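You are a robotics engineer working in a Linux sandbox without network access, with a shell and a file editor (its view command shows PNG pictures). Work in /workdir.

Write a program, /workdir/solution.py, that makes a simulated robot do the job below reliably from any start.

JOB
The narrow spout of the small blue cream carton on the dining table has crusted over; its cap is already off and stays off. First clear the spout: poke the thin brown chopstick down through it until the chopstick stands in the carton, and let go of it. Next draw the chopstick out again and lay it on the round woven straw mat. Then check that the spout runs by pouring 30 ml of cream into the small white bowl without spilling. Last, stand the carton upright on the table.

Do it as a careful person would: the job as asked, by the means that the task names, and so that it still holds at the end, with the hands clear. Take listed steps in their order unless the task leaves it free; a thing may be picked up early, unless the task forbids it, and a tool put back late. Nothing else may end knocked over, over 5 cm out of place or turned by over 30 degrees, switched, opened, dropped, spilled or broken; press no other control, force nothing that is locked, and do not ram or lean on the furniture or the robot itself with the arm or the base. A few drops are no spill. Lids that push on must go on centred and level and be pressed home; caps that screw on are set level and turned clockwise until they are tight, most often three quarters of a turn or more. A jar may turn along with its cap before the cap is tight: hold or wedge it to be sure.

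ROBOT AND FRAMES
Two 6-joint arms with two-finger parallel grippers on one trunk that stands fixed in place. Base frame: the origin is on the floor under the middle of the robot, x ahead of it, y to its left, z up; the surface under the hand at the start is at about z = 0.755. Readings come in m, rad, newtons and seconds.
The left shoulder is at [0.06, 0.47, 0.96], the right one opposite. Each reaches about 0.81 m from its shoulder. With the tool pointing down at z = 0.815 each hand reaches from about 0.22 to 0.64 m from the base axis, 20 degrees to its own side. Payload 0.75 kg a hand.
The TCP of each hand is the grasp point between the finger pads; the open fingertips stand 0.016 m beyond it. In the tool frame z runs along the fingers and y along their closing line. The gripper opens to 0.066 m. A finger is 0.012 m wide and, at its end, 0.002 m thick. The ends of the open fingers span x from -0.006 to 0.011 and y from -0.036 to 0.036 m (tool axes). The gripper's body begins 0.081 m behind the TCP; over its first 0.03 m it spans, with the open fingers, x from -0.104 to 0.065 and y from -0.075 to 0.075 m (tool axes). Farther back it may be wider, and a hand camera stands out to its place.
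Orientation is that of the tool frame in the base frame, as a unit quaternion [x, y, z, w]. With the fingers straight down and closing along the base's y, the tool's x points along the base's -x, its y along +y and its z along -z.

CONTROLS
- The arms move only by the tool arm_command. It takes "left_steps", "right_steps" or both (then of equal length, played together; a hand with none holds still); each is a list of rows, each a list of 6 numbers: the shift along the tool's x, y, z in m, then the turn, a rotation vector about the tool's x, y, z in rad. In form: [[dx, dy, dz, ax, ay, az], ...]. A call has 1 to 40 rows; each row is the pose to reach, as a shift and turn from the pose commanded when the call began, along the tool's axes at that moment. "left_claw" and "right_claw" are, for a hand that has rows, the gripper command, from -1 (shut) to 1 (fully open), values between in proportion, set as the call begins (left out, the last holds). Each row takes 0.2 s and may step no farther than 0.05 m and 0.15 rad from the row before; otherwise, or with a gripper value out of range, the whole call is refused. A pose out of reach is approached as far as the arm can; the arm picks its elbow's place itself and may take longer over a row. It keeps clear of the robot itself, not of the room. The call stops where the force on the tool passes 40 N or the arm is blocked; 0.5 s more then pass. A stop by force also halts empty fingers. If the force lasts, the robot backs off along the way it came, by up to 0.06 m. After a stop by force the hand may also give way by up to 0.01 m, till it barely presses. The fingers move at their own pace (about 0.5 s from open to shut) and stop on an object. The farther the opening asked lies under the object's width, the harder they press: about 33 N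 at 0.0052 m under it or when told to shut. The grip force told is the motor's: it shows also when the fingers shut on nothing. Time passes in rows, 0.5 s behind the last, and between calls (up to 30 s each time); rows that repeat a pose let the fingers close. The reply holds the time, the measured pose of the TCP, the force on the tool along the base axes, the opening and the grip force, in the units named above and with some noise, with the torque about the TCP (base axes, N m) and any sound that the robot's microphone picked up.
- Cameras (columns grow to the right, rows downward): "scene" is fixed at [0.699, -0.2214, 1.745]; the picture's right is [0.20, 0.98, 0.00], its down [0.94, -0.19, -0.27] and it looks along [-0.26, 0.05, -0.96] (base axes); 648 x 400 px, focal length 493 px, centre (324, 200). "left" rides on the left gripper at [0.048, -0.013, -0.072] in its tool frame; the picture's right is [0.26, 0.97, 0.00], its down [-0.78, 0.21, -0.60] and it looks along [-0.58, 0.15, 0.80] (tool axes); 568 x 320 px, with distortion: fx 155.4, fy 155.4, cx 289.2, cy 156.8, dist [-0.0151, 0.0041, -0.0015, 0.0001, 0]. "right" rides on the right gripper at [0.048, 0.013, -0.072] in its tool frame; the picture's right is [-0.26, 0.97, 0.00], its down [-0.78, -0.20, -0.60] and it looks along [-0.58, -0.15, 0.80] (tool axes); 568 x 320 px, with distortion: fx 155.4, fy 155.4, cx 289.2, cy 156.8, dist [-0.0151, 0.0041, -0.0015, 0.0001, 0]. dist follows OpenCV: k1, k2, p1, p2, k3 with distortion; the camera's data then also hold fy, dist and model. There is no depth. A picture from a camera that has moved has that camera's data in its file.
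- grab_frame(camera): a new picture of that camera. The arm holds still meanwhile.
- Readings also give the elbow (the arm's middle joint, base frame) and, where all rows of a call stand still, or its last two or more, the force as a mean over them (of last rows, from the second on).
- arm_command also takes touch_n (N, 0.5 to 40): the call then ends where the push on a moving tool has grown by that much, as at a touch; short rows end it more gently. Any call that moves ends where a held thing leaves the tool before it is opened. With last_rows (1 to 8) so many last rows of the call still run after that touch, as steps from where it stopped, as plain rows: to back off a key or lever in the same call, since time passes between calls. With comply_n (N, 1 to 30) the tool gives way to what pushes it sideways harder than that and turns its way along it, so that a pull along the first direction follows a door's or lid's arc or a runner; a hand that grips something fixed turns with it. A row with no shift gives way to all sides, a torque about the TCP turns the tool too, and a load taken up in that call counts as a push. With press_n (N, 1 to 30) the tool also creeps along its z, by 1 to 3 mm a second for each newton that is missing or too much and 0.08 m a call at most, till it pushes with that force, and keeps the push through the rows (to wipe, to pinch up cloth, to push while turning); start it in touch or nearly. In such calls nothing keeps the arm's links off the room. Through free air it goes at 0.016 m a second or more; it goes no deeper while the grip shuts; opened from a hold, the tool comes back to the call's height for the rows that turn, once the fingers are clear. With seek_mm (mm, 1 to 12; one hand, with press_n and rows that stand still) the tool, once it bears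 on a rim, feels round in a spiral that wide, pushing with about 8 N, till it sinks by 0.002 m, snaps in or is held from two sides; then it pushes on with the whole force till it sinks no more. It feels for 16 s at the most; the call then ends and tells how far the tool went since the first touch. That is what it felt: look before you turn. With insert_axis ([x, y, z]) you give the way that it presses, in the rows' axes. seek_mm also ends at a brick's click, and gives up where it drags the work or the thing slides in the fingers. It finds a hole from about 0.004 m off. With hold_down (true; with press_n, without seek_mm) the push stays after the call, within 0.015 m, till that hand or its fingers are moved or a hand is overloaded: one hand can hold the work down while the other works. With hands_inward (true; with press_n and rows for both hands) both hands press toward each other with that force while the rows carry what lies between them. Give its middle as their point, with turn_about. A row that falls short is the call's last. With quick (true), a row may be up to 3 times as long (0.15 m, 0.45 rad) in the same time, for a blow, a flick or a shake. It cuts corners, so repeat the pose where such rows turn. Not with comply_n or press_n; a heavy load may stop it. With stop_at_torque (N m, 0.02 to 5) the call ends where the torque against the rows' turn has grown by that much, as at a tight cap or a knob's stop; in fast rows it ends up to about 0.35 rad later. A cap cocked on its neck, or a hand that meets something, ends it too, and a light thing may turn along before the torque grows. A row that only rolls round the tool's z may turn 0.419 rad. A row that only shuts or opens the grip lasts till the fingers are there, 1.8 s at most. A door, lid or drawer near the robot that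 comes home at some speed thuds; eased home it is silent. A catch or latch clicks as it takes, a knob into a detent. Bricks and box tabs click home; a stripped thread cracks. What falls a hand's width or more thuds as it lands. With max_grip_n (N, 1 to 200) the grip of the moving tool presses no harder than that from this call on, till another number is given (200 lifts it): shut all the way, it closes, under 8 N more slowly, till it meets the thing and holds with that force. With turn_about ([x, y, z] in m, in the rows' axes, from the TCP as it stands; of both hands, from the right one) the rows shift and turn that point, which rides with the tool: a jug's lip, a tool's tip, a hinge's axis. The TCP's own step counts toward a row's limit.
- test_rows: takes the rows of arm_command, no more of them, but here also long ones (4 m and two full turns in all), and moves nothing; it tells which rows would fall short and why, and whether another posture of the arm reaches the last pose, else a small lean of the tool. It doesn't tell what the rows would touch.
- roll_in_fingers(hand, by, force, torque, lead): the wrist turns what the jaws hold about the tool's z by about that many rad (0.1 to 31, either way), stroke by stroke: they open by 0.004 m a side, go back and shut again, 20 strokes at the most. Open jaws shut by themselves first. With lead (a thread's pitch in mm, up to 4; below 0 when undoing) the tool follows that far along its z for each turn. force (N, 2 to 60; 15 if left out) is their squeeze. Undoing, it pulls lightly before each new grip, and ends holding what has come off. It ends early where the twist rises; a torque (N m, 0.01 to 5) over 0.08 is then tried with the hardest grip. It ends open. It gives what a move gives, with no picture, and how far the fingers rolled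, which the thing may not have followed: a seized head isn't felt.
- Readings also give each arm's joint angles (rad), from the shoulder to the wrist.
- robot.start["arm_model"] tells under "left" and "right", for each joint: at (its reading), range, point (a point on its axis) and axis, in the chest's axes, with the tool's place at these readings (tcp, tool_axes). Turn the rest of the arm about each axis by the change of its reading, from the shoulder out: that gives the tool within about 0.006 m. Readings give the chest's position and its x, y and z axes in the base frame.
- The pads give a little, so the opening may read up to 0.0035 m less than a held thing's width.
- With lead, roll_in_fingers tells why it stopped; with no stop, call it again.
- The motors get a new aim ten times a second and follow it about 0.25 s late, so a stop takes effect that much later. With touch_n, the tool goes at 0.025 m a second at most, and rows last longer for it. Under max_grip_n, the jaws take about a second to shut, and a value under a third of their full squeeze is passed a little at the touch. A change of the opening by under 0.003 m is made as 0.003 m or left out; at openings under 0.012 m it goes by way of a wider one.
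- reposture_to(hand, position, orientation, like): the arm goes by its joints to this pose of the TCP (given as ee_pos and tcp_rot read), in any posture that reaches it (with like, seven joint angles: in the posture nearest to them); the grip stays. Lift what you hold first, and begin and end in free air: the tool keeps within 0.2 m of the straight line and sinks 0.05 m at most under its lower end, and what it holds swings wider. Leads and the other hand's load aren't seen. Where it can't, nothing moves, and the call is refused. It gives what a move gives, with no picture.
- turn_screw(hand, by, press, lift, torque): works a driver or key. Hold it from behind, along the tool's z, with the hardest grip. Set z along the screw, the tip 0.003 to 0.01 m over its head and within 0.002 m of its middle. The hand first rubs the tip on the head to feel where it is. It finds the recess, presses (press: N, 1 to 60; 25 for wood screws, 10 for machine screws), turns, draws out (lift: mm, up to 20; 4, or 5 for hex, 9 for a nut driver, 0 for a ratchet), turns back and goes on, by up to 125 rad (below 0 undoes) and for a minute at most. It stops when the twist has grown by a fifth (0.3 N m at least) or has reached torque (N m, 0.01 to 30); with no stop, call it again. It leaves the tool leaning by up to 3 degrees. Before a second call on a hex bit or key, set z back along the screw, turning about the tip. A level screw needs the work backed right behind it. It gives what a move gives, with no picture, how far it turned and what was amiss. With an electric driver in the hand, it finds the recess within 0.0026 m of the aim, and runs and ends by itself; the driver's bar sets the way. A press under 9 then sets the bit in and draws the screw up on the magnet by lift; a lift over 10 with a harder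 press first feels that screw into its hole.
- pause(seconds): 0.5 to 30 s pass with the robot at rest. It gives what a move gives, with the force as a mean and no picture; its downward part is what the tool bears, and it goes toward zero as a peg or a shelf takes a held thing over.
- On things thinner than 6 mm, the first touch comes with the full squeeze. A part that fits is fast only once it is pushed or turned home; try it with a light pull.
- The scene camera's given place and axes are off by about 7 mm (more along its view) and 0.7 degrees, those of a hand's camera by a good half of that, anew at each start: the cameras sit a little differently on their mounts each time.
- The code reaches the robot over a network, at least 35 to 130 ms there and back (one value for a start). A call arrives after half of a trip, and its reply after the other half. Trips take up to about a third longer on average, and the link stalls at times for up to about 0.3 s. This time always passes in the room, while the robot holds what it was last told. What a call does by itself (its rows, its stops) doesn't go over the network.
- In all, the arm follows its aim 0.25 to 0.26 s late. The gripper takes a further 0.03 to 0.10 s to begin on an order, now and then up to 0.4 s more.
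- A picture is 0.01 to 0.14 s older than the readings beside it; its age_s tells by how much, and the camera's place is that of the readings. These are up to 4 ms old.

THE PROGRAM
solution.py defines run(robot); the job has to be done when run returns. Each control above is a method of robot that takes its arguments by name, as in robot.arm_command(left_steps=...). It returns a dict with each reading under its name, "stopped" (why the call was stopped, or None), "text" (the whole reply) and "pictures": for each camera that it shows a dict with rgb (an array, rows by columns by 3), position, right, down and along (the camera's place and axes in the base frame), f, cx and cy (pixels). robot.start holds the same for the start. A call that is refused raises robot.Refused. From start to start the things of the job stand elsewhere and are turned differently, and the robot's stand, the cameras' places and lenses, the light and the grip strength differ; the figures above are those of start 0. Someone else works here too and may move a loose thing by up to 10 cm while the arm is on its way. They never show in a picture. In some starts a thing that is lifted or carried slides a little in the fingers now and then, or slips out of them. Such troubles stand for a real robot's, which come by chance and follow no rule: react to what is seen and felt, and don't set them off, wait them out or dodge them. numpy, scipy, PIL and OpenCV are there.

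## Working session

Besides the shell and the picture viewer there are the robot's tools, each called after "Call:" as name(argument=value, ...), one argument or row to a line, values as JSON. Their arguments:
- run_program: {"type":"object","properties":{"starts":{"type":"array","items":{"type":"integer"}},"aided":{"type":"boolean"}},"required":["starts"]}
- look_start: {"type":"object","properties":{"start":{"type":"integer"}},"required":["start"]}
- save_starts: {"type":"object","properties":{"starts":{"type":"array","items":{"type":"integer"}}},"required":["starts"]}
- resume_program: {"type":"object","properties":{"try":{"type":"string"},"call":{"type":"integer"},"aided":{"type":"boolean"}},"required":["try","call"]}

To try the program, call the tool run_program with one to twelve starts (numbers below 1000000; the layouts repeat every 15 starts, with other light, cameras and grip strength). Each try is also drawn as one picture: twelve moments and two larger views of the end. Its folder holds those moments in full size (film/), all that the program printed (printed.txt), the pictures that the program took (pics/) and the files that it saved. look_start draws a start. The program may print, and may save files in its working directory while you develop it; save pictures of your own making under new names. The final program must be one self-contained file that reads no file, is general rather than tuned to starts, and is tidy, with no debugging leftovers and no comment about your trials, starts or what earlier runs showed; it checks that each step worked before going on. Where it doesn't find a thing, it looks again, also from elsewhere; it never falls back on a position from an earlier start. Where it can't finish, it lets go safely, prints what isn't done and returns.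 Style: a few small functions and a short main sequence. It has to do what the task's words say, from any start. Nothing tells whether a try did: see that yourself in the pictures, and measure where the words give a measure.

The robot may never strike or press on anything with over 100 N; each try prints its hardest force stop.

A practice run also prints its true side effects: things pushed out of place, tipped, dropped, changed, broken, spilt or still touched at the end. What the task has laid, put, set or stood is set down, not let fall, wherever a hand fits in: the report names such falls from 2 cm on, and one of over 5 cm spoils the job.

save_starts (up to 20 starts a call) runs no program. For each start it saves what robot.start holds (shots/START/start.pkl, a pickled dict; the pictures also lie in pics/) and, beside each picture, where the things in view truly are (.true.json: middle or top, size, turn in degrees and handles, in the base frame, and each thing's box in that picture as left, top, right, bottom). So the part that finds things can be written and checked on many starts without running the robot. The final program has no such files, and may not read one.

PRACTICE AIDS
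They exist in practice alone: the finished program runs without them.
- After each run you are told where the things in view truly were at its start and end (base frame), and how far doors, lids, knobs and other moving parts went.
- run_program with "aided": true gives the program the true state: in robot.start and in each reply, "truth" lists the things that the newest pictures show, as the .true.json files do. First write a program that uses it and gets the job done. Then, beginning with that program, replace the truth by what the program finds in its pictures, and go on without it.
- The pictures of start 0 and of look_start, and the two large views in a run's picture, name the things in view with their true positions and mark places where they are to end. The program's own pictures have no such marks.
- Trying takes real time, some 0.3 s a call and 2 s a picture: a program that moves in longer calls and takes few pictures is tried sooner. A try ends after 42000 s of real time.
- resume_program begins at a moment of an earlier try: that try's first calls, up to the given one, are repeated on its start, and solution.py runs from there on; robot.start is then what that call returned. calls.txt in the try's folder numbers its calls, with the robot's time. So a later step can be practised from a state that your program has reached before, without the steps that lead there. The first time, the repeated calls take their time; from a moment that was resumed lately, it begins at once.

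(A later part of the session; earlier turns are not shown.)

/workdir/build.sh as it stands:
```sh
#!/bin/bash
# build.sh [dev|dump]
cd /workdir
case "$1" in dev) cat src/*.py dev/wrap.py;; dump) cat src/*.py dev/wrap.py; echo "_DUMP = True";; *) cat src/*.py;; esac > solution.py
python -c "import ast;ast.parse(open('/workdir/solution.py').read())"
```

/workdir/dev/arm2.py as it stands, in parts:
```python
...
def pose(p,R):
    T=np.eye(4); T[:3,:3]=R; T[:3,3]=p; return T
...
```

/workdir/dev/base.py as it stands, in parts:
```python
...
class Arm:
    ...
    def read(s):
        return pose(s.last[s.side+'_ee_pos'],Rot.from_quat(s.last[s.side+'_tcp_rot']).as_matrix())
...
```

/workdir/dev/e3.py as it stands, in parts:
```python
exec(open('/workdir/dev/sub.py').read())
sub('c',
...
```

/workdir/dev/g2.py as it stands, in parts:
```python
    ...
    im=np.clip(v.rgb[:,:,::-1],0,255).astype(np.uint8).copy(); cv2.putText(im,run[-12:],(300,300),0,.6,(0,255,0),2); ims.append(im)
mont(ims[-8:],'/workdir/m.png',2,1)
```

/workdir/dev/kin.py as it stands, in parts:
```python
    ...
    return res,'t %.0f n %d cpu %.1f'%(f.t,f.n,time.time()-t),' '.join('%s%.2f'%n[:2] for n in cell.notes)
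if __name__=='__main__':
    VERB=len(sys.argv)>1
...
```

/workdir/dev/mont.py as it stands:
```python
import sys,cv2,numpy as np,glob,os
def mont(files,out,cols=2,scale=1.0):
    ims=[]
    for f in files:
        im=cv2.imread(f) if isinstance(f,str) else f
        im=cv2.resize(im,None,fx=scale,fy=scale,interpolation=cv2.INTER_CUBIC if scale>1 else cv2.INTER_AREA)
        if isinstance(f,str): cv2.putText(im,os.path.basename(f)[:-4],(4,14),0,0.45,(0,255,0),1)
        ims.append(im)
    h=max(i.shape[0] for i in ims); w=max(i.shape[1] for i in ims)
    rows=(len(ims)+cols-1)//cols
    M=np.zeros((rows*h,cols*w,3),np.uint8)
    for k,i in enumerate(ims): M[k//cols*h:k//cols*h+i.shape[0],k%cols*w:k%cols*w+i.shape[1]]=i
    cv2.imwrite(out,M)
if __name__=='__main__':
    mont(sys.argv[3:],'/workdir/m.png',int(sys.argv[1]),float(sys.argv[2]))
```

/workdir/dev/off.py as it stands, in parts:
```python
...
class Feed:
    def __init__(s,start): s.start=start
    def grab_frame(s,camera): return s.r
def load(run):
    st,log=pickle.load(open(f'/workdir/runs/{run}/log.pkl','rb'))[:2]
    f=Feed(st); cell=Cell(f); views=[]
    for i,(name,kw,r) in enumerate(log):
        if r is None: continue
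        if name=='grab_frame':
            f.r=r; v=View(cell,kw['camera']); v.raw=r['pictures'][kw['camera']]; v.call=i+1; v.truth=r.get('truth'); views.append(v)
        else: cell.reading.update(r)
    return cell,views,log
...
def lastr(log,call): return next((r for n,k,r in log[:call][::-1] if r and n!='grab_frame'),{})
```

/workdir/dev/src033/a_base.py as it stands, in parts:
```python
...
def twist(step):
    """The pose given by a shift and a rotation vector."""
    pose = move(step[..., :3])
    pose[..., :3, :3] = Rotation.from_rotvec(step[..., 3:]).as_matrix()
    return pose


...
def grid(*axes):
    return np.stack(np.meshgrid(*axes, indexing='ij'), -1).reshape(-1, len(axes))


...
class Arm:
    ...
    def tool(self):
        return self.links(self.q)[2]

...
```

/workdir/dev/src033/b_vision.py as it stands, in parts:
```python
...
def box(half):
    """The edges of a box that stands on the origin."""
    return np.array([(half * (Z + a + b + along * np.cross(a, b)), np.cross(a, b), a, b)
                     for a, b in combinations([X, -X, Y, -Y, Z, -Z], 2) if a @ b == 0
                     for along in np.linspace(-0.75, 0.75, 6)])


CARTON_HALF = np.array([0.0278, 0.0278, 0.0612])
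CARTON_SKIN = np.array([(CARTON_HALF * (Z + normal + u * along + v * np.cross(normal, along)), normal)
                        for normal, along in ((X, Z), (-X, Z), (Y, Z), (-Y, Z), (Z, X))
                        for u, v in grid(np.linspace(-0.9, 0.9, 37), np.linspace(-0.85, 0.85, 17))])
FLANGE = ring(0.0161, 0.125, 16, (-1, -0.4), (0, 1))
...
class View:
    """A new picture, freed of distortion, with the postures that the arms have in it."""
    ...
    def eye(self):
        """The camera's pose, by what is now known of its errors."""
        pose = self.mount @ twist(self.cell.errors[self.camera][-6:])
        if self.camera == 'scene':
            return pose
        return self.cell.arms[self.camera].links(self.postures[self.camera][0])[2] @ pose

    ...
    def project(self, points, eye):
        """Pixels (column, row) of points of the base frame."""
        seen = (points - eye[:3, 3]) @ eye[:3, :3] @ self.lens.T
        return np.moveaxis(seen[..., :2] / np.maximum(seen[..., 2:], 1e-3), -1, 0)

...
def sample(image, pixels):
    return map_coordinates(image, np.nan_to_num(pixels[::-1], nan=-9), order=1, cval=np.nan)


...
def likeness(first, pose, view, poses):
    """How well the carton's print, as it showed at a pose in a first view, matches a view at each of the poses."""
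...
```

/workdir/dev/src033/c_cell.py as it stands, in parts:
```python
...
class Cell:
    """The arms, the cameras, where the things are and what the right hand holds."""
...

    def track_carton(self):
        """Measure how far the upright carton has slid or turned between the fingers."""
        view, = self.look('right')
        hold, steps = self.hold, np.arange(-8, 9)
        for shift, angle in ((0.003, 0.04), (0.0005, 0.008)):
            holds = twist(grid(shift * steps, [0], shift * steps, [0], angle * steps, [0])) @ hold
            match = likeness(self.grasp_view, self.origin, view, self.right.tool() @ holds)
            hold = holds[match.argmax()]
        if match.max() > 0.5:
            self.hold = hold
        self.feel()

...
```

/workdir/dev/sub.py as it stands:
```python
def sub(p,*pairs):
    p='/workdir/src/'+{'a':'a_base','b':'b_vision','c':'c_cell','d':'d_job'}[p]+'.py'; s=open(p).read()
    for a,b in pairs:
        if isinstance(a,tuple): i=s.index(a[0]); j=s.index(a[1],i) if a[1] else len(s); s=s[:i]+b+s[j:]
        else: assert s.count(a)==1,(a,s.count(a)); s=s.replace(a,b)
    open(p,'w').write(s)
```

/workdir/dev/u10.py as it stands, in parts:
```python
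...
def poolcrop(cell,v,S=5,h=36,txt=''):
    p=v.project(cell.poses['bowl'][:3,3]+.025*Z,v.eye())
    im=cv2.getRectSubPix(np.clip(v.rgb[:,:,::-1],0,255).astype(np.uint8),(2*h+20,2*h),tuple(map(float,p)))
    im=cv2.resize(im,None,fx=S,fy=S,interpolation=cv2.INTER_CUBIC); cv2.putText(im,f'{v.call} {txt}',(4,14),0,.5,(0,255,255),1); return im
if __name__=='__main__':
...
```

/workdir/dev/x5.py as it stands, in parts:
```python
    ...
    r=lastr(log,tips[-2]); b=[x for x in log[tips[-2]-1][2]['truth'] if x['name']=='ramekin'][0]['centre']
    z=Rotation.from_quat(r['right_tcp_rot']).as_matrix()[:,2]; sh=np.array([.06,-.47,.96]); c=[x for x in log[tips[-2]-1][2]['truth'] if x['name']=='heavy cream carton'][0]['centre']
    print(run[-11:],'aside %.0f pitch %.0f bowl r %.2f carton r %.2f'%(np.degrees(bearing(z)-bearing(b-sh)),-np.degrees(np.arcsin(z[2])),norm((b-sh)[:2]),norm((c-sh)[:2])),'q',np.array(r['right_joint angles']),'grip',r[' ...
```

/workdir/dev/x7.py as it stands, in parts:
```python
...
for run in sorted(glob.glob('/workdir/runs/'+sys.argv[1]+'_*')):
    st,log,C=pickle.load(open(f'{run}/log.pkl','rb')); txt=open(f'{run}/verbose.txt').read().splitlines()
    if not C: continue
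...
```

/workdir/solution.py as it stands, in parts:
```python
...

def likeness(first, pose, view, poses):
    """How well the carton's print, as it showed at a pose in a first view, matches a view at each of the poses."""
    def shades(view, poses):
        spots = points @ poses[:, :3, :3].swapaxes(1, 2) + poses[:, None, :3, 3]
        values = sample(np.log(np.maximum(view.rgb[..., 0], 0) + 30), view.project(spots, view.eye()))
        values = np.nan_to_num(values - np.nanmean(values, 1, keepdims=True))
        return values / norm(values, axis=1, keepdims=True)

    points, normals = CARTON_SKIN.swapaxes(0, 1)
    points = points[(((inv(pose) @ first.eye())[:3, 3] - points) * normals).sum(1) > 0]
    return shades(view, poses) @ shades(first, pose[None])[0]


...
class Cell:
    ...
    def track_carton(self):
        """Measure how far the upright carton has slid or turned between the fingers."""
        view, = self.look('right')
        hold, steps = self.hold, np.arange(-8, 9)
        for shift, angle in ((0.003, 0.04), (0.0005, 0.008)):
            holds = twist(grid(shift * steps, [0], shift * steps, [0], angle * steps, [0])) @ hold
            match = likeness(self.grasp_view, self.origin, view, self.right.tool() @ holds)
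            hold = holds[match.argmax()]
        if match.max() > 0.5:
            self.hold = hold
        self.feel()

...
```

```bash
cd /workdir/dev && export OMP_NUM_THREADS=1 OPENBLAS_NUM_THREADS=1; cat > t1.py <<'E'
from off import *
def tracks(run):
    """yields cell (load carton, nominal hold, grasp_view), view, logged line"""
    st,log,C=pickle.load(open(f'{run}/log.pkl','rb')); f=Feed(st); txt=open(f'{run}/verbose.txt').read().splitlines()
    if not C: return
    def view(cell,call):
        f.r=log[call-1][2]; cell.reading.update(lastr(log,call)); v=View(cell,'right'); v.call=call; v.truth={t['name']:t for t in f.r.get('truth') or []}; return v
    cell=None
    for l in txt:
        w=l.split()
        if len(w)>2 and w[1]=='take' and w[2]=='carton':
            call=int(w[0]); g=max(i for i in range(call) if log[i][0]=='grab_frame')+1
            c=[c for c in C if c['call']>call and c['load']=='carton']
            if not c: cell=None; continue
            c=c[0]; cell=Cell(f); cell.poses=dict(c['poses']); cell.load,cell.hold=c['load'],c['hold']
            for n,e in c['errors'].items(): cell.errors[n][:]=e
            cell.grasp_view=view(cell,g); cell.origin=cell.right.tool()@cell.hold; cell.hold0=cell.hold
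        if len(w)>2 and w[1]=='track_carton' and cell:
            call=int(w[0]); g=max(i for i in range(call) if log[i][0]=='grab_frame')+1
            yield cell,view(cell,g),l
def draw(v,pose,txt=''):
    im=np.clip(v.rgb[:,:,::-1],0,255).astype(np.uint8).copy(); im=cv2.resize(im,None,fx=2,fy=2,interpolation=cv2.INTER_CUBIC)
    pts=np.vstack([box(CARTON_HALF),FLANGE])[:,0]@pose[:3,:3].T+pose[:3,3]
    for p in v.project(pts,v.eye()).T: cv2.circle(im,tuple(((p+.5)*2).astype(int)),2,(0,255,0),-1)
    im=im[40:560,300:820].copy(); cv2.putText(im,f'{v.call} {txt}',(4,16),0,.55,(0,255,255),2); return im
if __name__=='__main__':
    ims=[]
    for a in sys.argv[1:]:
      for k,(cell,v,l) in enumerate(tracks('/workdir/runs/'+a)):
        if not k: ims.append(draw(cell.grasp_view,cell.origin,'grasp'))
        T=cell.right.tool(); m0=likeness(cell.grasp_view,cell.origin,v,(T@cell.hold0)[None])[0]
        hold,steps=cell.hold,np.arange(-8,9)
        for shift, angle in ((0.003, 0.04), (0.0005, 0.008)):
            holds = twist(grid(shift * steps, [0], shift * steps, [0], angle * steps, [0])) @ hold
            match = likeness(cell.grasp_view, cell.origin, v, T @ holds); hold = holds[match.argmax()]
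        if match.max()>.5: cell.hold=hold
        print(l[:120],'m0 %.2f best %.2f'%(m0,match.max())); ims.append(draw(v,T@hold,'m0 %.2f best %.2f'%(m0,match.max())))
    mont(ims,'/workdir/m.png',3,.85)
E
timeout 500 python t1.py 034_start82
```

```text
281 track_carton hold [-0.0966  0.      0.0259] [ 0.9659  0.     -0.2588] err [ 3. -2. -0.] tilt 0 m0 0.98 best 0.98
288 track_carton hold [-0.0948  0.      0.0448] [ 0.928   0.     -0.3726] err [14. -3. -3.] tilt 2 m0 0.66 best 0.74
370 track_carton hold [-0.0827  0.      0.0825] [ 0.7739  0.     -0.6333] err [32. -1. -9.] tilt 3 m0 0.24 best 0.70
373 track_carton hold [-0.0638  0.      0.0687] [ 0.7426  0.     -0.6697] err [ 21. -15.   4.] tilt 22 m0 0.55 best 0.69
```

View /workdir/m.png

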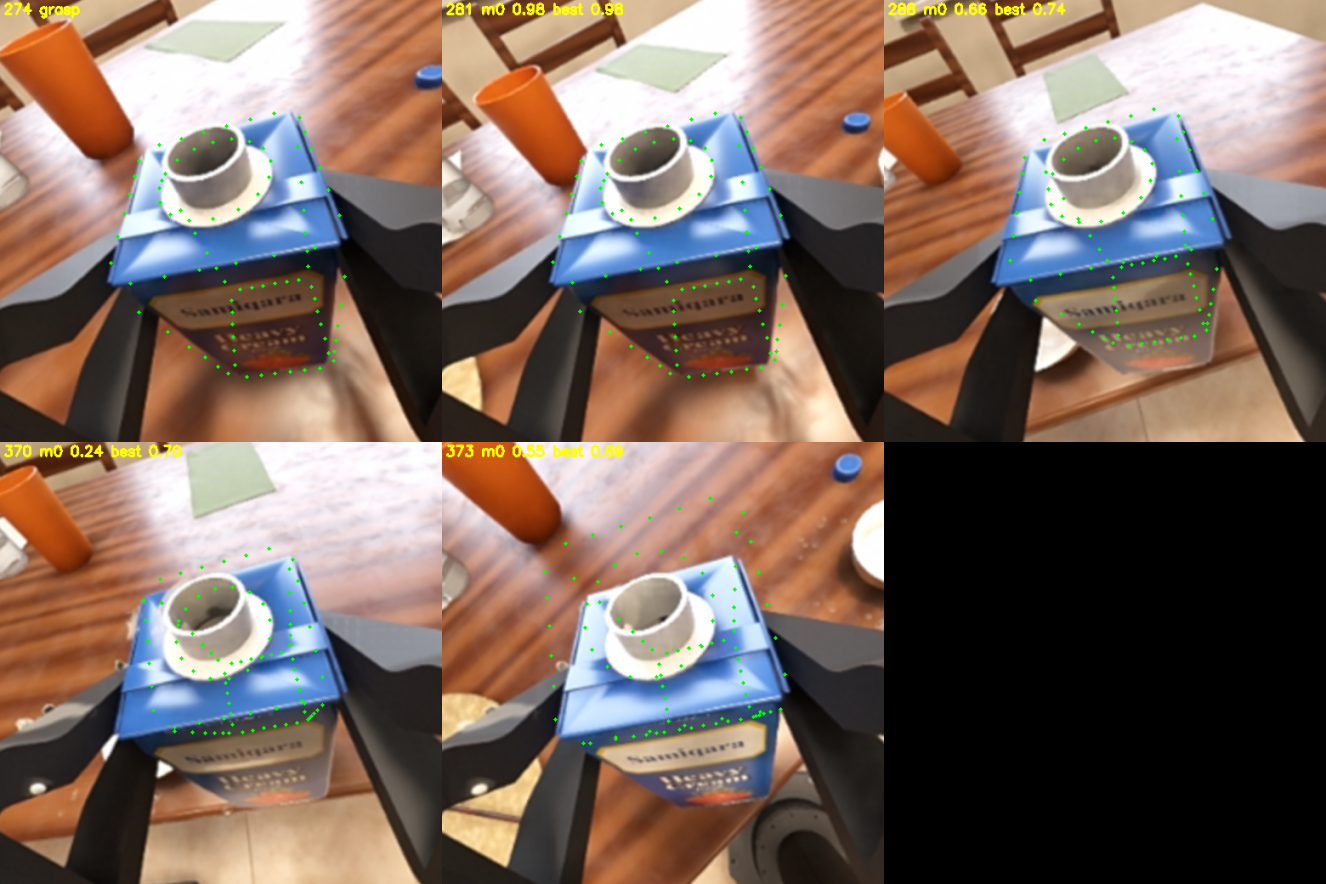

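```bash
cd /workdir/dev && export OMP_NUM_THREADS=1 OPENBLAS_NUM_THREADS=1 && cat > t2.py <<'E'
from t1 import *
import copyreg
S=[]
for run in sorted(glob.glob('/workdir/runs/02[3469]_*'))+sorted(glob.glob('/workdir/runs/03[134]_*')):
    try:
        for cell,v,l in tracks(run):
            g=cell.grasp_view; T=cell.right.tool(); K='heavy cream carton'
            S.append(dict(run=run.split('/')[-1],call=v.call,g=g.call,first=(g.rgb.astype(np.float16),g.eye(),g.lens),view=(v.rgb.astype(np.float16),v.eye(),v.lens),origin=cell.origin,hold0=cell.hold0,T=T,t0=g.truth.get(K),t1=v.truth.get(K),line=l))
    except Exception as e: print(run,repr(e))
pickle.dump(S,open('t2.pkl','wb')); print(len(S), sum(s['t1'] is not None for s in S), sum(s['t0'] is not None for s in S)); print(S[-1]['t1'])
E
timeout 570 python t2.py
```

```text
/workdir/runs/023_start32 KeyError('right')
/workdir/runs/023_start35 KeyError('right')
/workdir/runs/023_start41 KeyError('right')
/workdir/runs/023_start42 KeyError('right')
/workdir/runs/023_start43 KeyError('right')
/workdir/runs/023_start44 KeyError('right')
/workdir/runs/023_start46 KeyError('right')
/workdir/runs/023_start47 KeyError('right')
/workdir/runs/023_start48 KeyError('right')
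/workdir/runs/023_start49 KeyError('right')
/workdir/runs/023_start53 KeyError('right')
210 210 210
{'name': 'heavy cream carton', 'centre': [0.531, -0.153, 0.907], 'size': [0.057, 0.057, 0.133], 'yaw': -82.0, 'tilt': 0, 'foot_top_z': [0.841, 0.974]}
```

```bash
cd /workdir/dev && export OMP_NUM_THREADS=1 OPENBLAS_NUM_THREADS=1 && cat > t3.py <<'E'
from off import *
S=pickle.load(open('t2.pkl','rb'))
def proj(V,p):
    seen=(p-V[1][:3,3])@V[1][:3,:3]@V[2].T; return np.moveaxis(seen[...,:2]/np.maximum(seen[...,2:],1e-3),-1,0)
G=lambda a,s: cv2.GaussianBlur(a,(0,0),s)
def prep(V,kind):
    im=np.log(np.maximum(V[0][...,0].astype(np.float32),0)+30)
    if kind=='raw': return im
    k,s=kind[0],float(kind[1:]); d=G(im,1)-G(im,s)
    return d if k=='h' else d/np.sqrt(G(d*d,s)+.03**2)
def track(s,hold,kind):
    A,B=prep(s['first'],kind),prep(s['view'],kind)
    points,normals=CARTON_SKIN.swapaxes(0,1); pose=s['origin']
    points=points[(((inv(pose)@s['first'][1])[:3,3]-points)*normals).sum(1)>0]
    def shades(im,V,poses):
        v=sample(im,proj(V,points@poses[:,:3,:3].swapaxes(1,2)+poses[:,None,:3,3])); v=np.nan_to_num(v-np.nanmean(v,1,keepdims=True)); return v/norm(v,axis=1,keepdims=True)
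    ref=shades(A,s['first'],pose[None])[0]; steps=np.arange(-8,9); m0=None
    for shift,angle in ((.003,.04),(.0005,.008)):
        holds=twist(grid(shift*steps,[0],shift*steps,[0],angle*steps,[0]))@hold
        m=shades(B,s['view'],s['T']@holds)@ref; hold=holds[m.argmax()]
        if m0 is None: m0=m[len(m)//2]
    return hold,m0,m.max()
def err(s,hold):
    c=lambda P:(P@[0,0,.0665,1])[:3]; P=s['T']@hold
    return 1e3*norm(c(P)-s['t1']['centre']-(c(s['origin'])-s['t0']['centre'])), np.degrees(np.arccos(min(P[2,2],1)))-s['t1']['tilt']
if __name__=='__main__':
  for kind in sys.argv[1:]:
    R=[]; key=None
    for s in S:
        if (s['run'],s['g'])!=key: key,hold=(s['run'],s['g']),s['hold0']
        h,m0,m=track(s,hold,kind)
        if m>.3: hold=h
        R.append((*err(s,s['hold0']),*err(s,hold),m0,m))
    R=np.array(R); pickle.dump(R,open(f'/tmp/t3_{kind}.pkl','wb'))
    print(kind,'pos err pct50/90/99/max',np.percentile(R[:,2],[50,90,99,100]),'tilt',np.percentile(abs(R[:,3]),[50,90,99,100]),'match',np.percentile(R[:,5],[0,2,10,50]),flush=True)
E
timeout 575 python t3.py raw h6 n6 2>&1 | grep -v Warn
```

```text
raw pos err pct50/90/99/max [ 1.36  3.4  11.97 30.99] tilt [ 0.5   1.15  6.81 20.48] match [0.52 0.65 0.78 0.93]
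h6 pos err pct50/90/99/max [ 1.29  3.27  5.58 11.22] tilt [0.47 1.07 1.99 3.14] match [0.37 0.53 0.63 0.86]
```

```bash
cd /workdir/dev && export OMP_NUM_THREADS=1 OPENBLAS_NUM_THREADS=1 && timeout 570 python t3.py n6 n4 2>&1 | grep -v Warn; cat > t4.py <<'E'
import pickle,numpy as np,glob
S=pickle.load(open('t2.pkl','rb')); K={f[8:-4]:pickle.load(open(f,'rb')) for f in sorted(glob.glob('/tmp/t3_*.pkl'))}
for i,s in enumerate(S):
    if any(R[i,2]>4.5 or abs(R[i,3])>2.5 or R[i,5]<.5 or R[i,0]>6 for R in K.values()):
        R=K['raw']; print(s['run'],s['call'],'still: %.0f mm %.0f deg'%(R[i,0],R[i,1]),' | '.join('%s %.0f %.0f m0 %.2f m %.2f'%(k,*R[i,2:]) for k,R in K.items()))
E
python t4.py
```

```text
n6 pos err pct50/90/99/max [1.29 3.28 5.49 9.89] tilt [0.47 1.09 1.7  2.11] match [0.41 0.56 0.68 0.86]
n4 pos err pct50/90/99/max [1.31 3.25 5.26 5.93] tilt [0.47 1.   1.7  2.02] match [0.38 0.53 0.64 0.84]
024_start41 320 still: 6 mm -5 deg h6 1 0 m0 -0.03 m 0.59 | n4 2 0 m0 -0.14 m 0.62 | n6 1 0 m0 -0.09 m 0.64 | raw 2 1 m0 0.29 m 0.72
024_start41 323 still: 7 mm 6 deg h6 1 0 m0 0.42 m 0.59 | n4 2 0 m0 0.45 m 0.67 | n6 2 0 m0 0.48 m 0.68 | raw 2 0 m0 0.66 m 0.75
024_start46 222 still: 8 mm -3 deg h6 1 -1 m0 0.09 m 0.54 | n4 2 -1 m0 0.09 m 0.58 | n6 2 -1 m0 0.17 m 0.64 | raw 1 -0 m0 0.53 m 0.82
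024_start46 229 still: 8 mm 3 deg h6 0 -0 m0 0.66 m 0.66 | n4 0 -0 m0 0.69 m 0.73 | n6 0 -0 m0 0.73 m 0.75 | raw 0 -0 m0 0.86 m 0.86
024_start46 302 still: 7 mm 4 deg h6 1 1 m0 0.55 m 0.64 | n4 1 1 m0 0.62 m 0.69 | n6 1 1 m0 0.67 m 0.73 | raw 2 1 m0 0.82 m 0.87
024_start46 305 still: 10 mm 3 deg h6 3 -0 m0 0.20 m 0.62 | n4 2 -0 m0 0.14 m 0.67 | n6 2 -0 m0 0.22 m 0.70 | raw 2 -1 m0 0.68 m 0.84
024_start47 250 still: 6 mm -0 deg h6 6 -0 m0 0.50 m 0.75 | n4 6 -0 m0 0.39 m 0.66 | n6 6 -0 m0 0.51 m 0.73 | raw 6 0 m0 0.82 m 0.91
024_start47 257 still: 5 mm 1 deg h6 5 0 m0 0.71 m 0.75 | n4 5 0 m0 0.57 m 0.67 | n6 5 0 m0 0.66 m 0.72 | raw 4 1 m0 0.89 m 0.91
024_start47 344 still: 5 mm 2 deg h6 5 1 m0 0.62 m 0.65 | n4 5 1 m0 0.56 m 0.60 | n6 5 1 m0 0.63 m 0.65 | raw 4 1 m0 0.85 m 0.86
024_start48 436 still: 8 mm -5 deg h6 5 -1 m0 0.06 m 0.37 | n4 4 -1 m0 0.08 m 0.38 | n6 4 -1 m0 0.03 m 0.42 | raw 6 -1 m0 0.33 m 0.60
024_start48 439 still: 12 mm 10 deg h6 2 0 m0 0.22 m 0.41 | n4 3 0 m0 0.08 m 0.39 | n6 2 0 m0 0.15 m 0.41 | raw 2 0 m0 0.46 m 0.52
024_start52 226 still: 1 mm -0 deg h6 2 -0 m0 0.77 m 0.79 | n4 2 -0 m0 0.70 m 0.74 | n6 2 -0 m0 0.72 m 0.75 | raw 5 3 m0 0.71 m 0.76
024_start52 310 still: 1 mm 1 deg h6 1 1 m0 0.81 m 0.82 | n4 2 0 m0 0.80 m 0.82 | n6 1 1 m0 0.80 m 0.80 | raw 5 -2 m0 0.78 m 0.79
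024_start54 247 still: 6 mm -2 deg h6 2 -1 m0 0.10 m 0.66 | n4 3 -1 m0 0.21 m 0.68 | n6 3 -1 m0 0.25 m 0.73 | raw 3 -1 m0 0.57 m 0.85
024_start54 337 still: 10 mm -1 deg h6 4 1 m0 0.10 m 0.53 | n4 5 0 m0 0.15 m 0.53 | n6 5 0 m0 0.23 m 0.56 | raw 9 7 m0 0.46 m 0.73
024_start56 324 still: 7 mm 1 deg h6 2 0 m0 -0.03 m 0.48 | n4 2 0 m0 -0.05 m 0.51 | n6 3 0 m0 0.00 m 0.52 | raw 1 0 m0 0.39 m 0.71
026_start55 382 still: 6 mm -0 deg h6 1 -0 m0 0.35 m 0.65 | n4 2 -0 m0 0.34 m 0.67 | n6 1 -0 m0 0.40 m 0.70 | raw 1 0 m0 0.72 m 0.82
026_start57 247 still: 24 mm 0 deg h6 4 -0 m0 -0.01 m 0.57 | n4 4 -0 m0 0.03 m 0.54 | n6 4 -0 m0 0.02 m 0.57 | raw 3 -0 m0 0.31 m 0.64
026_start57 254 still: 23 mm -1 deg h6 2 -0 m0 0.48 m 0.49 | n4 2 -0 m0 0.47 m 0.47 | n6 10 -2 m0 0.48 m 0.55 | raw 3 -1 m0 0.60 m 0.61
026_start62 256 still: 4 mm 0 deg h6 5 0 m0 0.67 m 0.91 | n4 5 0 m0 0.53 m 0.90 | n6 5 0 m0 0.62 m 0.89 | raw 5 0 m0 0.87 m 0.97
026_start62 332 still: 4 mm -2 deg h6 5 -0 m0 0.42 m 0.78 | n4 5 -0 m0 0.35 m 0.78 | n6 5 -0 m0 0.46 m 0.80 | raw 5 -0 m0 0.78 m 0.91
029_start55 342 still: 9 mm -5 deg h6 6 -2 m0 -0.03 m 0.54 | n4 5 -2 m0 -0.01 m 0.56 | n6 5 -2 m0 0.01 m 0.60 | raw 5 3 m0 0.40 m 0.69
029_start55 448 still: 9 mm 5 deg h6 2 0 m0 0.48 m 0.61 | n4 2 -0 m0 0.44 m 0.60 | n6 2 0 m0 0.51 m 0.64 | raw 2 1 m0 0.73 m 0.76
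029_start55 451 still: 9 mm 3 deg h6 2 -0 m0 0.56 m 0.57 | n4 3 0 m0 0.56 m 0.59 | n6 3 -0 m0 0.60 m 0.63 | raw 2 0 m0 0.74 m 0.76
029_start57 255 still: 25 mm -0 deg h6 1 -1 m0 0.00 m 0.63 | n4 1 -1 m0 -0.05 m 0.65 | n6 1 -0 m0 -0.04 m 0.66 | raw 1 -0 m0 0.31 m 0.67
029_start57 257 still: 24 mm -0 deg h6 3 -0 m0 0.43 m 0.58 | n4 1 -1 m0 0.39 m 0.66 | n6 1 -0 m0 0.43 m 0.66 | raw 1 -1 m0 0.55 m 0.66
029_start57 260 still: 24 mm 1 deg h6 2 1 m0 0.57 m 0.61 | n4 2 1 m0 0.54 m 0.59 | n6 2 1 m0 0.57 m 0.60 | raw 2 1 m0 0.64 m 0.65
029_start57 314 still: 3 mm -3 deg h6 4 -0 m0 -0.07 m 0.63 | n4 5 -0 m0 -0.07 m 0.63 | n6 5 -0 m0 -0.05 m 0.67 | raw 3 -0 m0 0.39 m 0.80
029_start66 437 still: 13 mm -0 deg h6 3 -1 m0 0.07 m 0.77 | n4 2 -1 m0 0.11 m 0.72 | n6 3 -1 m0 0.12 m 0.76 | raw 2 -1 m0 0.32 m 0.87
029_start73 359 still: 6 mm -0 deg h6 1 -1 m0 0.45 m 0.70 | n4 1 -1 m0 0.43 m 0.68 | n6 1 -1 m0 0.49 m 0.73 | raw 1 -0 m0 0.70 m 0.84
031_start107 306 still: 5 mm -0 deg h6 5 -0 m0 0.86 m 0.92 | n4 5 -0 m0 0.82 m 0.88 | n6 5 -0 m0 0.84 m 0.89 | raw 5 -0 m0 0.95 m 0.96
031_start107 402 still: 5 mm -0 deg h6 6 -0 m0 0.68 m 0.81 | n4 6 -0 m0 0.66 m 0.82 | n6 6 -0 m0 0.70 m 0.82 | raw 6 -0 m0 0.85 m 0.91
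034_start77 324 still: 5 mm -1 deg h6 5 -0 m0 0.77 m 0.90 | n4 5 -1 m0 0.68 m 0.86 | n6 5 -1 m0 0.74 m 0.87 | raw 5 -1 m0 0.93 m 0.97
034_start77 429 still: 5 mm -0 deg h6 4 0 m0 0.66 m 0.71 | n4 5 -0 m0 0.67 m 0.72 | n6 5 -0 m0 0.71 m 0.74 | raw 5 0 m0 0.89 m 0.90
034_start82 288 still: 1 mm -1 deg h6 1 -1 m0 0.72 m 0.78 | n4 1 -1 m0 0.65 m 0.74 | n6 1 -1 m0 0.67 m 0.74 | raw 12 6 m0 0.66 m 0.74
034_start82 370 still: 2 mm 3 deg h6 3 1 m0 0.07 m 0.71 | n4 3 1 m0 0.05 m 0.70 | n6 3 1 m0 0.13 m 0.70 | raw 31 15 m0 0.33 m 0.70
034_start82 373 still: 1 mm 4 deg h6 2 0 m0 0.69 m 0.74 | n4 2 0 m0 0.66 m 0.76 | n6 2 0 m0 0.69 m 0.76 | raw 23 -20 m0 0.66 m 0.69
034_start85 367 still: 5 mm -2 deg h6 11 3 m0 0.11 m 0.57 | n4 2 -1 m0 0.14 m 0.68 | n6 2 -1 m0 0.16 m 0.72 | raw 2 -0 m0 0.58 m 0.84
034_start86 256 still: 8 mm -1 deg h6 2 -0 m0 -0.09 m 0.69 | n4 2 -0 m0 0.01 m 0.64 | n6 2 -0 m0 0.03 m 0.69 | raw 2 0 m0 0.29 m 0.79
034_start86 352 still: 10 mm 1 deg h6 3 -0 m0 0.25 m 0.63 | n4 5 -0 m0 0.11 m 0.59 | n6 5 -0 m0 0.17 m 0.63 | raw 3 -0 m0 0.53 m 0.74
034_start86 355 still: 12 mm 5 deg h6 3 0 m0 0.59 m 0.68 | n4 3 0 m0 0.56 m 0.69 | n6 3 0 m0 0.60 m 0.71 | raw 3 1 m0 0.73 m 0.81
```

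```bash
cd /workdir && export OMP_NUM_THREADS=1 OPENBLAS_NUM_THREADS=1 && python - <<'E'
exec(open('dev/sub.py').read())
sub('b',
("""def likeness(first, pose, view, poses):
""","""def pattern(view):
    \"\"\"The fine pattern of a picture, freed of how bright and how hazy each part of it is.\"\"\"
    image = np.log(np.maximum(view.rgb[..., 0], 0) + 30)
    fine = cv2.GaussianBlur(image, (0, 0), 1) - cv2.GaussianBlur(image, (0, 0), 4)
    return fine / np.sqrt(cv2.GaussianBlur(fine ** 2, (0, 0), 4) + 0.0009)


def likeness(first, pose, view, poses):
"""),
("sample(np.log(np.maximum(view.rgb[..., 0], 0) + 30), view.project","sample(pattern(view), view.project"))
sub('c',("if match.max() > 0.5:","if match.max() > 0.33:"))
E
./build.sh; awk 'length>120' solution.py; cd dev; sed -i 's/match.max()>.5/match.max()>.33/' t1.py; timeout 500 python t1.py 034_start82 029_start57
```

```text
281 track_carton hold [-0.0966  0.      0.0259] [ 0.9659  0.     -0.2588] err [ 3. -2. -0.] tilt 0 m0 0.96 best 0.96
288 track_carton hold [-0.0948  0.      0.0448] [ 0.928   0.     -0.3726] err [14. -3. -3.] tilt 2 m0 0.66 best 0.74
370 track_carton hold [-0.0827  0.      0.0825] [ 0.7739  0.     -0.6333] err [32. -1. -9.] tilt 3 m0 0.05 best 0.70
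373 track_carton hold [-0.0638  0.      0.0687] [ 0.7426  0.     -0.6697] err [ 21. -15.   4.] tilt 22 m0 0.13 best 0.76
255 track_carton hold [-0.1206 -0.      0.0339] [ 0.9659  0.     -0.2588] err [ 1. -5. -1.] tilt 1 m0 -0.05 best 0.65
257 track_carton hold [-0.1193 -0.      0.0354] [ 0.9638  0.     -0.2665] err [ 1. -6. -1.] tilt 1 m0 0.09 best 0.66
260 track_carton hold [-0.1193 -0.      0.0349] [ 0.9638  0.     -0.2665] err [ 1. -6. -1.] tilt 0 m0 0.06 best 0.59
307 track_carton hold [-0.0966  0.      0.0264] [ 0.9659  0.     -0.2588] err [ 2. -5.  2.] tilt 2 m0 0.81 best 0.83
314 track_carton hold [-0.1005  0.      0.0307] [ 0.9548  0.     -0.2972] err [ 2. -7. -1.] tilt 3 m0 -0.06 best 0.63
407 track_carton hold [-0.0997  0.      0.031 ] [ 0.9524  0.     -0.3049] err [ 2. -6.  0.] tilt 1 m0 -0.08 best 0.63
410 track_carton hold [-0.0992  0.      0.0315] [ 0.9524  0.     -0.3049] err [ 2. -6.  2.] tilt 2 m0 0.01 best 0.63
```

View /workdir/m.png

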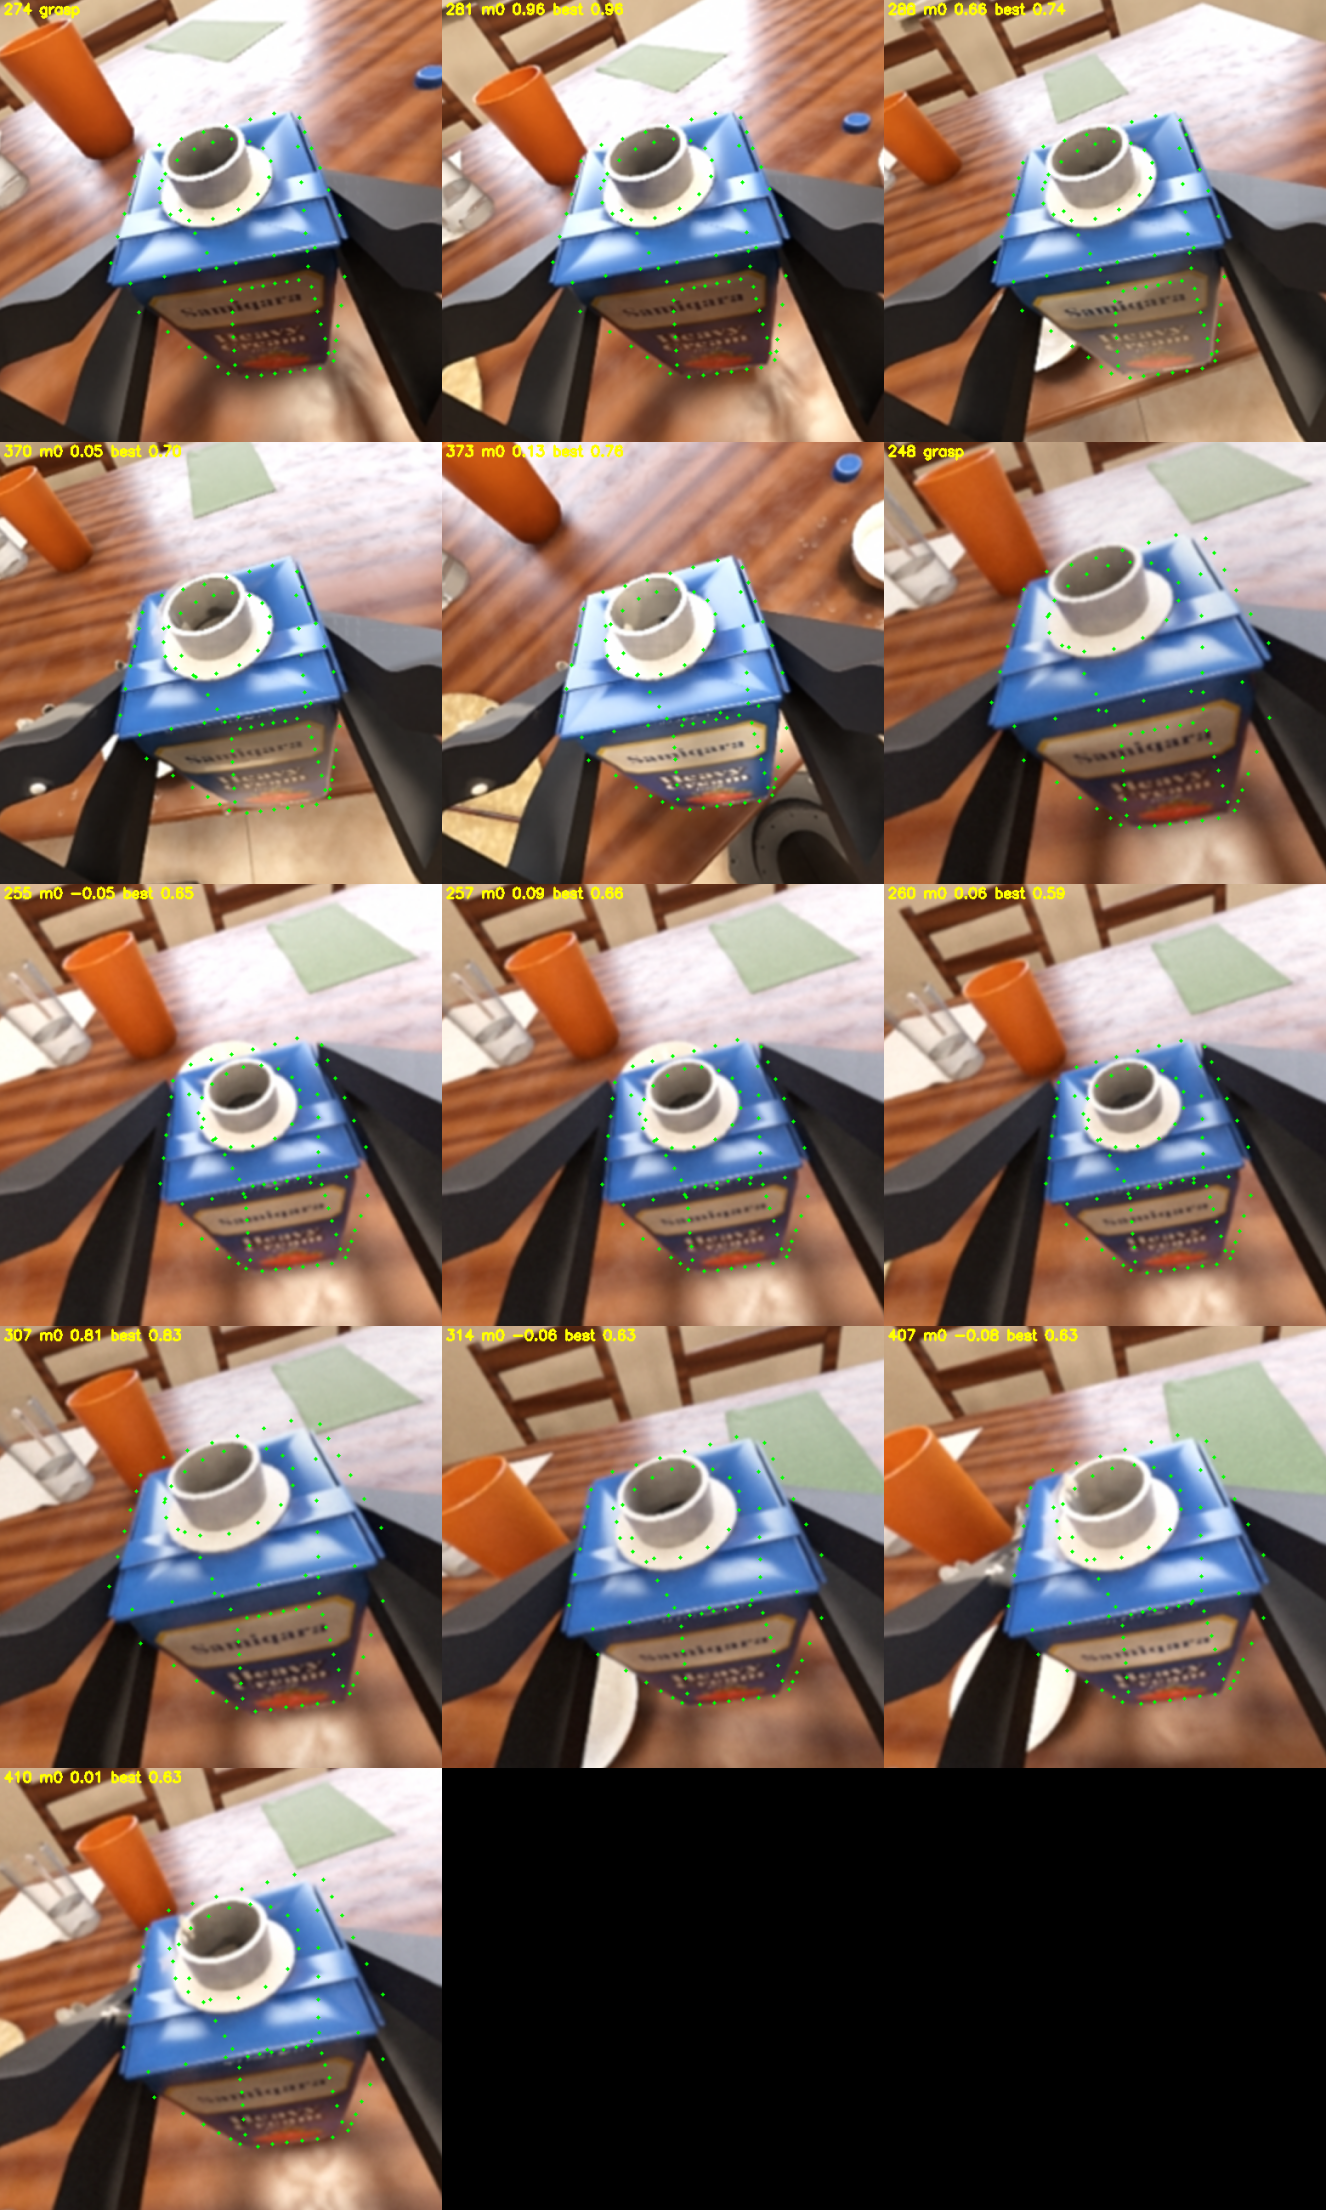

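```bash
cd /workdir && export OMP_NUM_THREADS=1 OPENBLAS_NUM_THREADS=1 && (cd dev && timeout 400 python kin.py 2>&1 | cut -c1-8 | tr '\n' ' ') && ./build.sh && cp -r src dev/src035 && cmp solution.py <(cat src/*.py)
```

```text
0 ok t 3 1 ok t 2 2 ok t 2 3 ok t 2 4 ok t 2 5 ok t 2 6 ok t 2 7 ok t 2 8 ok t 2 9 ok t 2 10 ok t  11 ok t  12 ok t  13 ok t  14 ok t  
```

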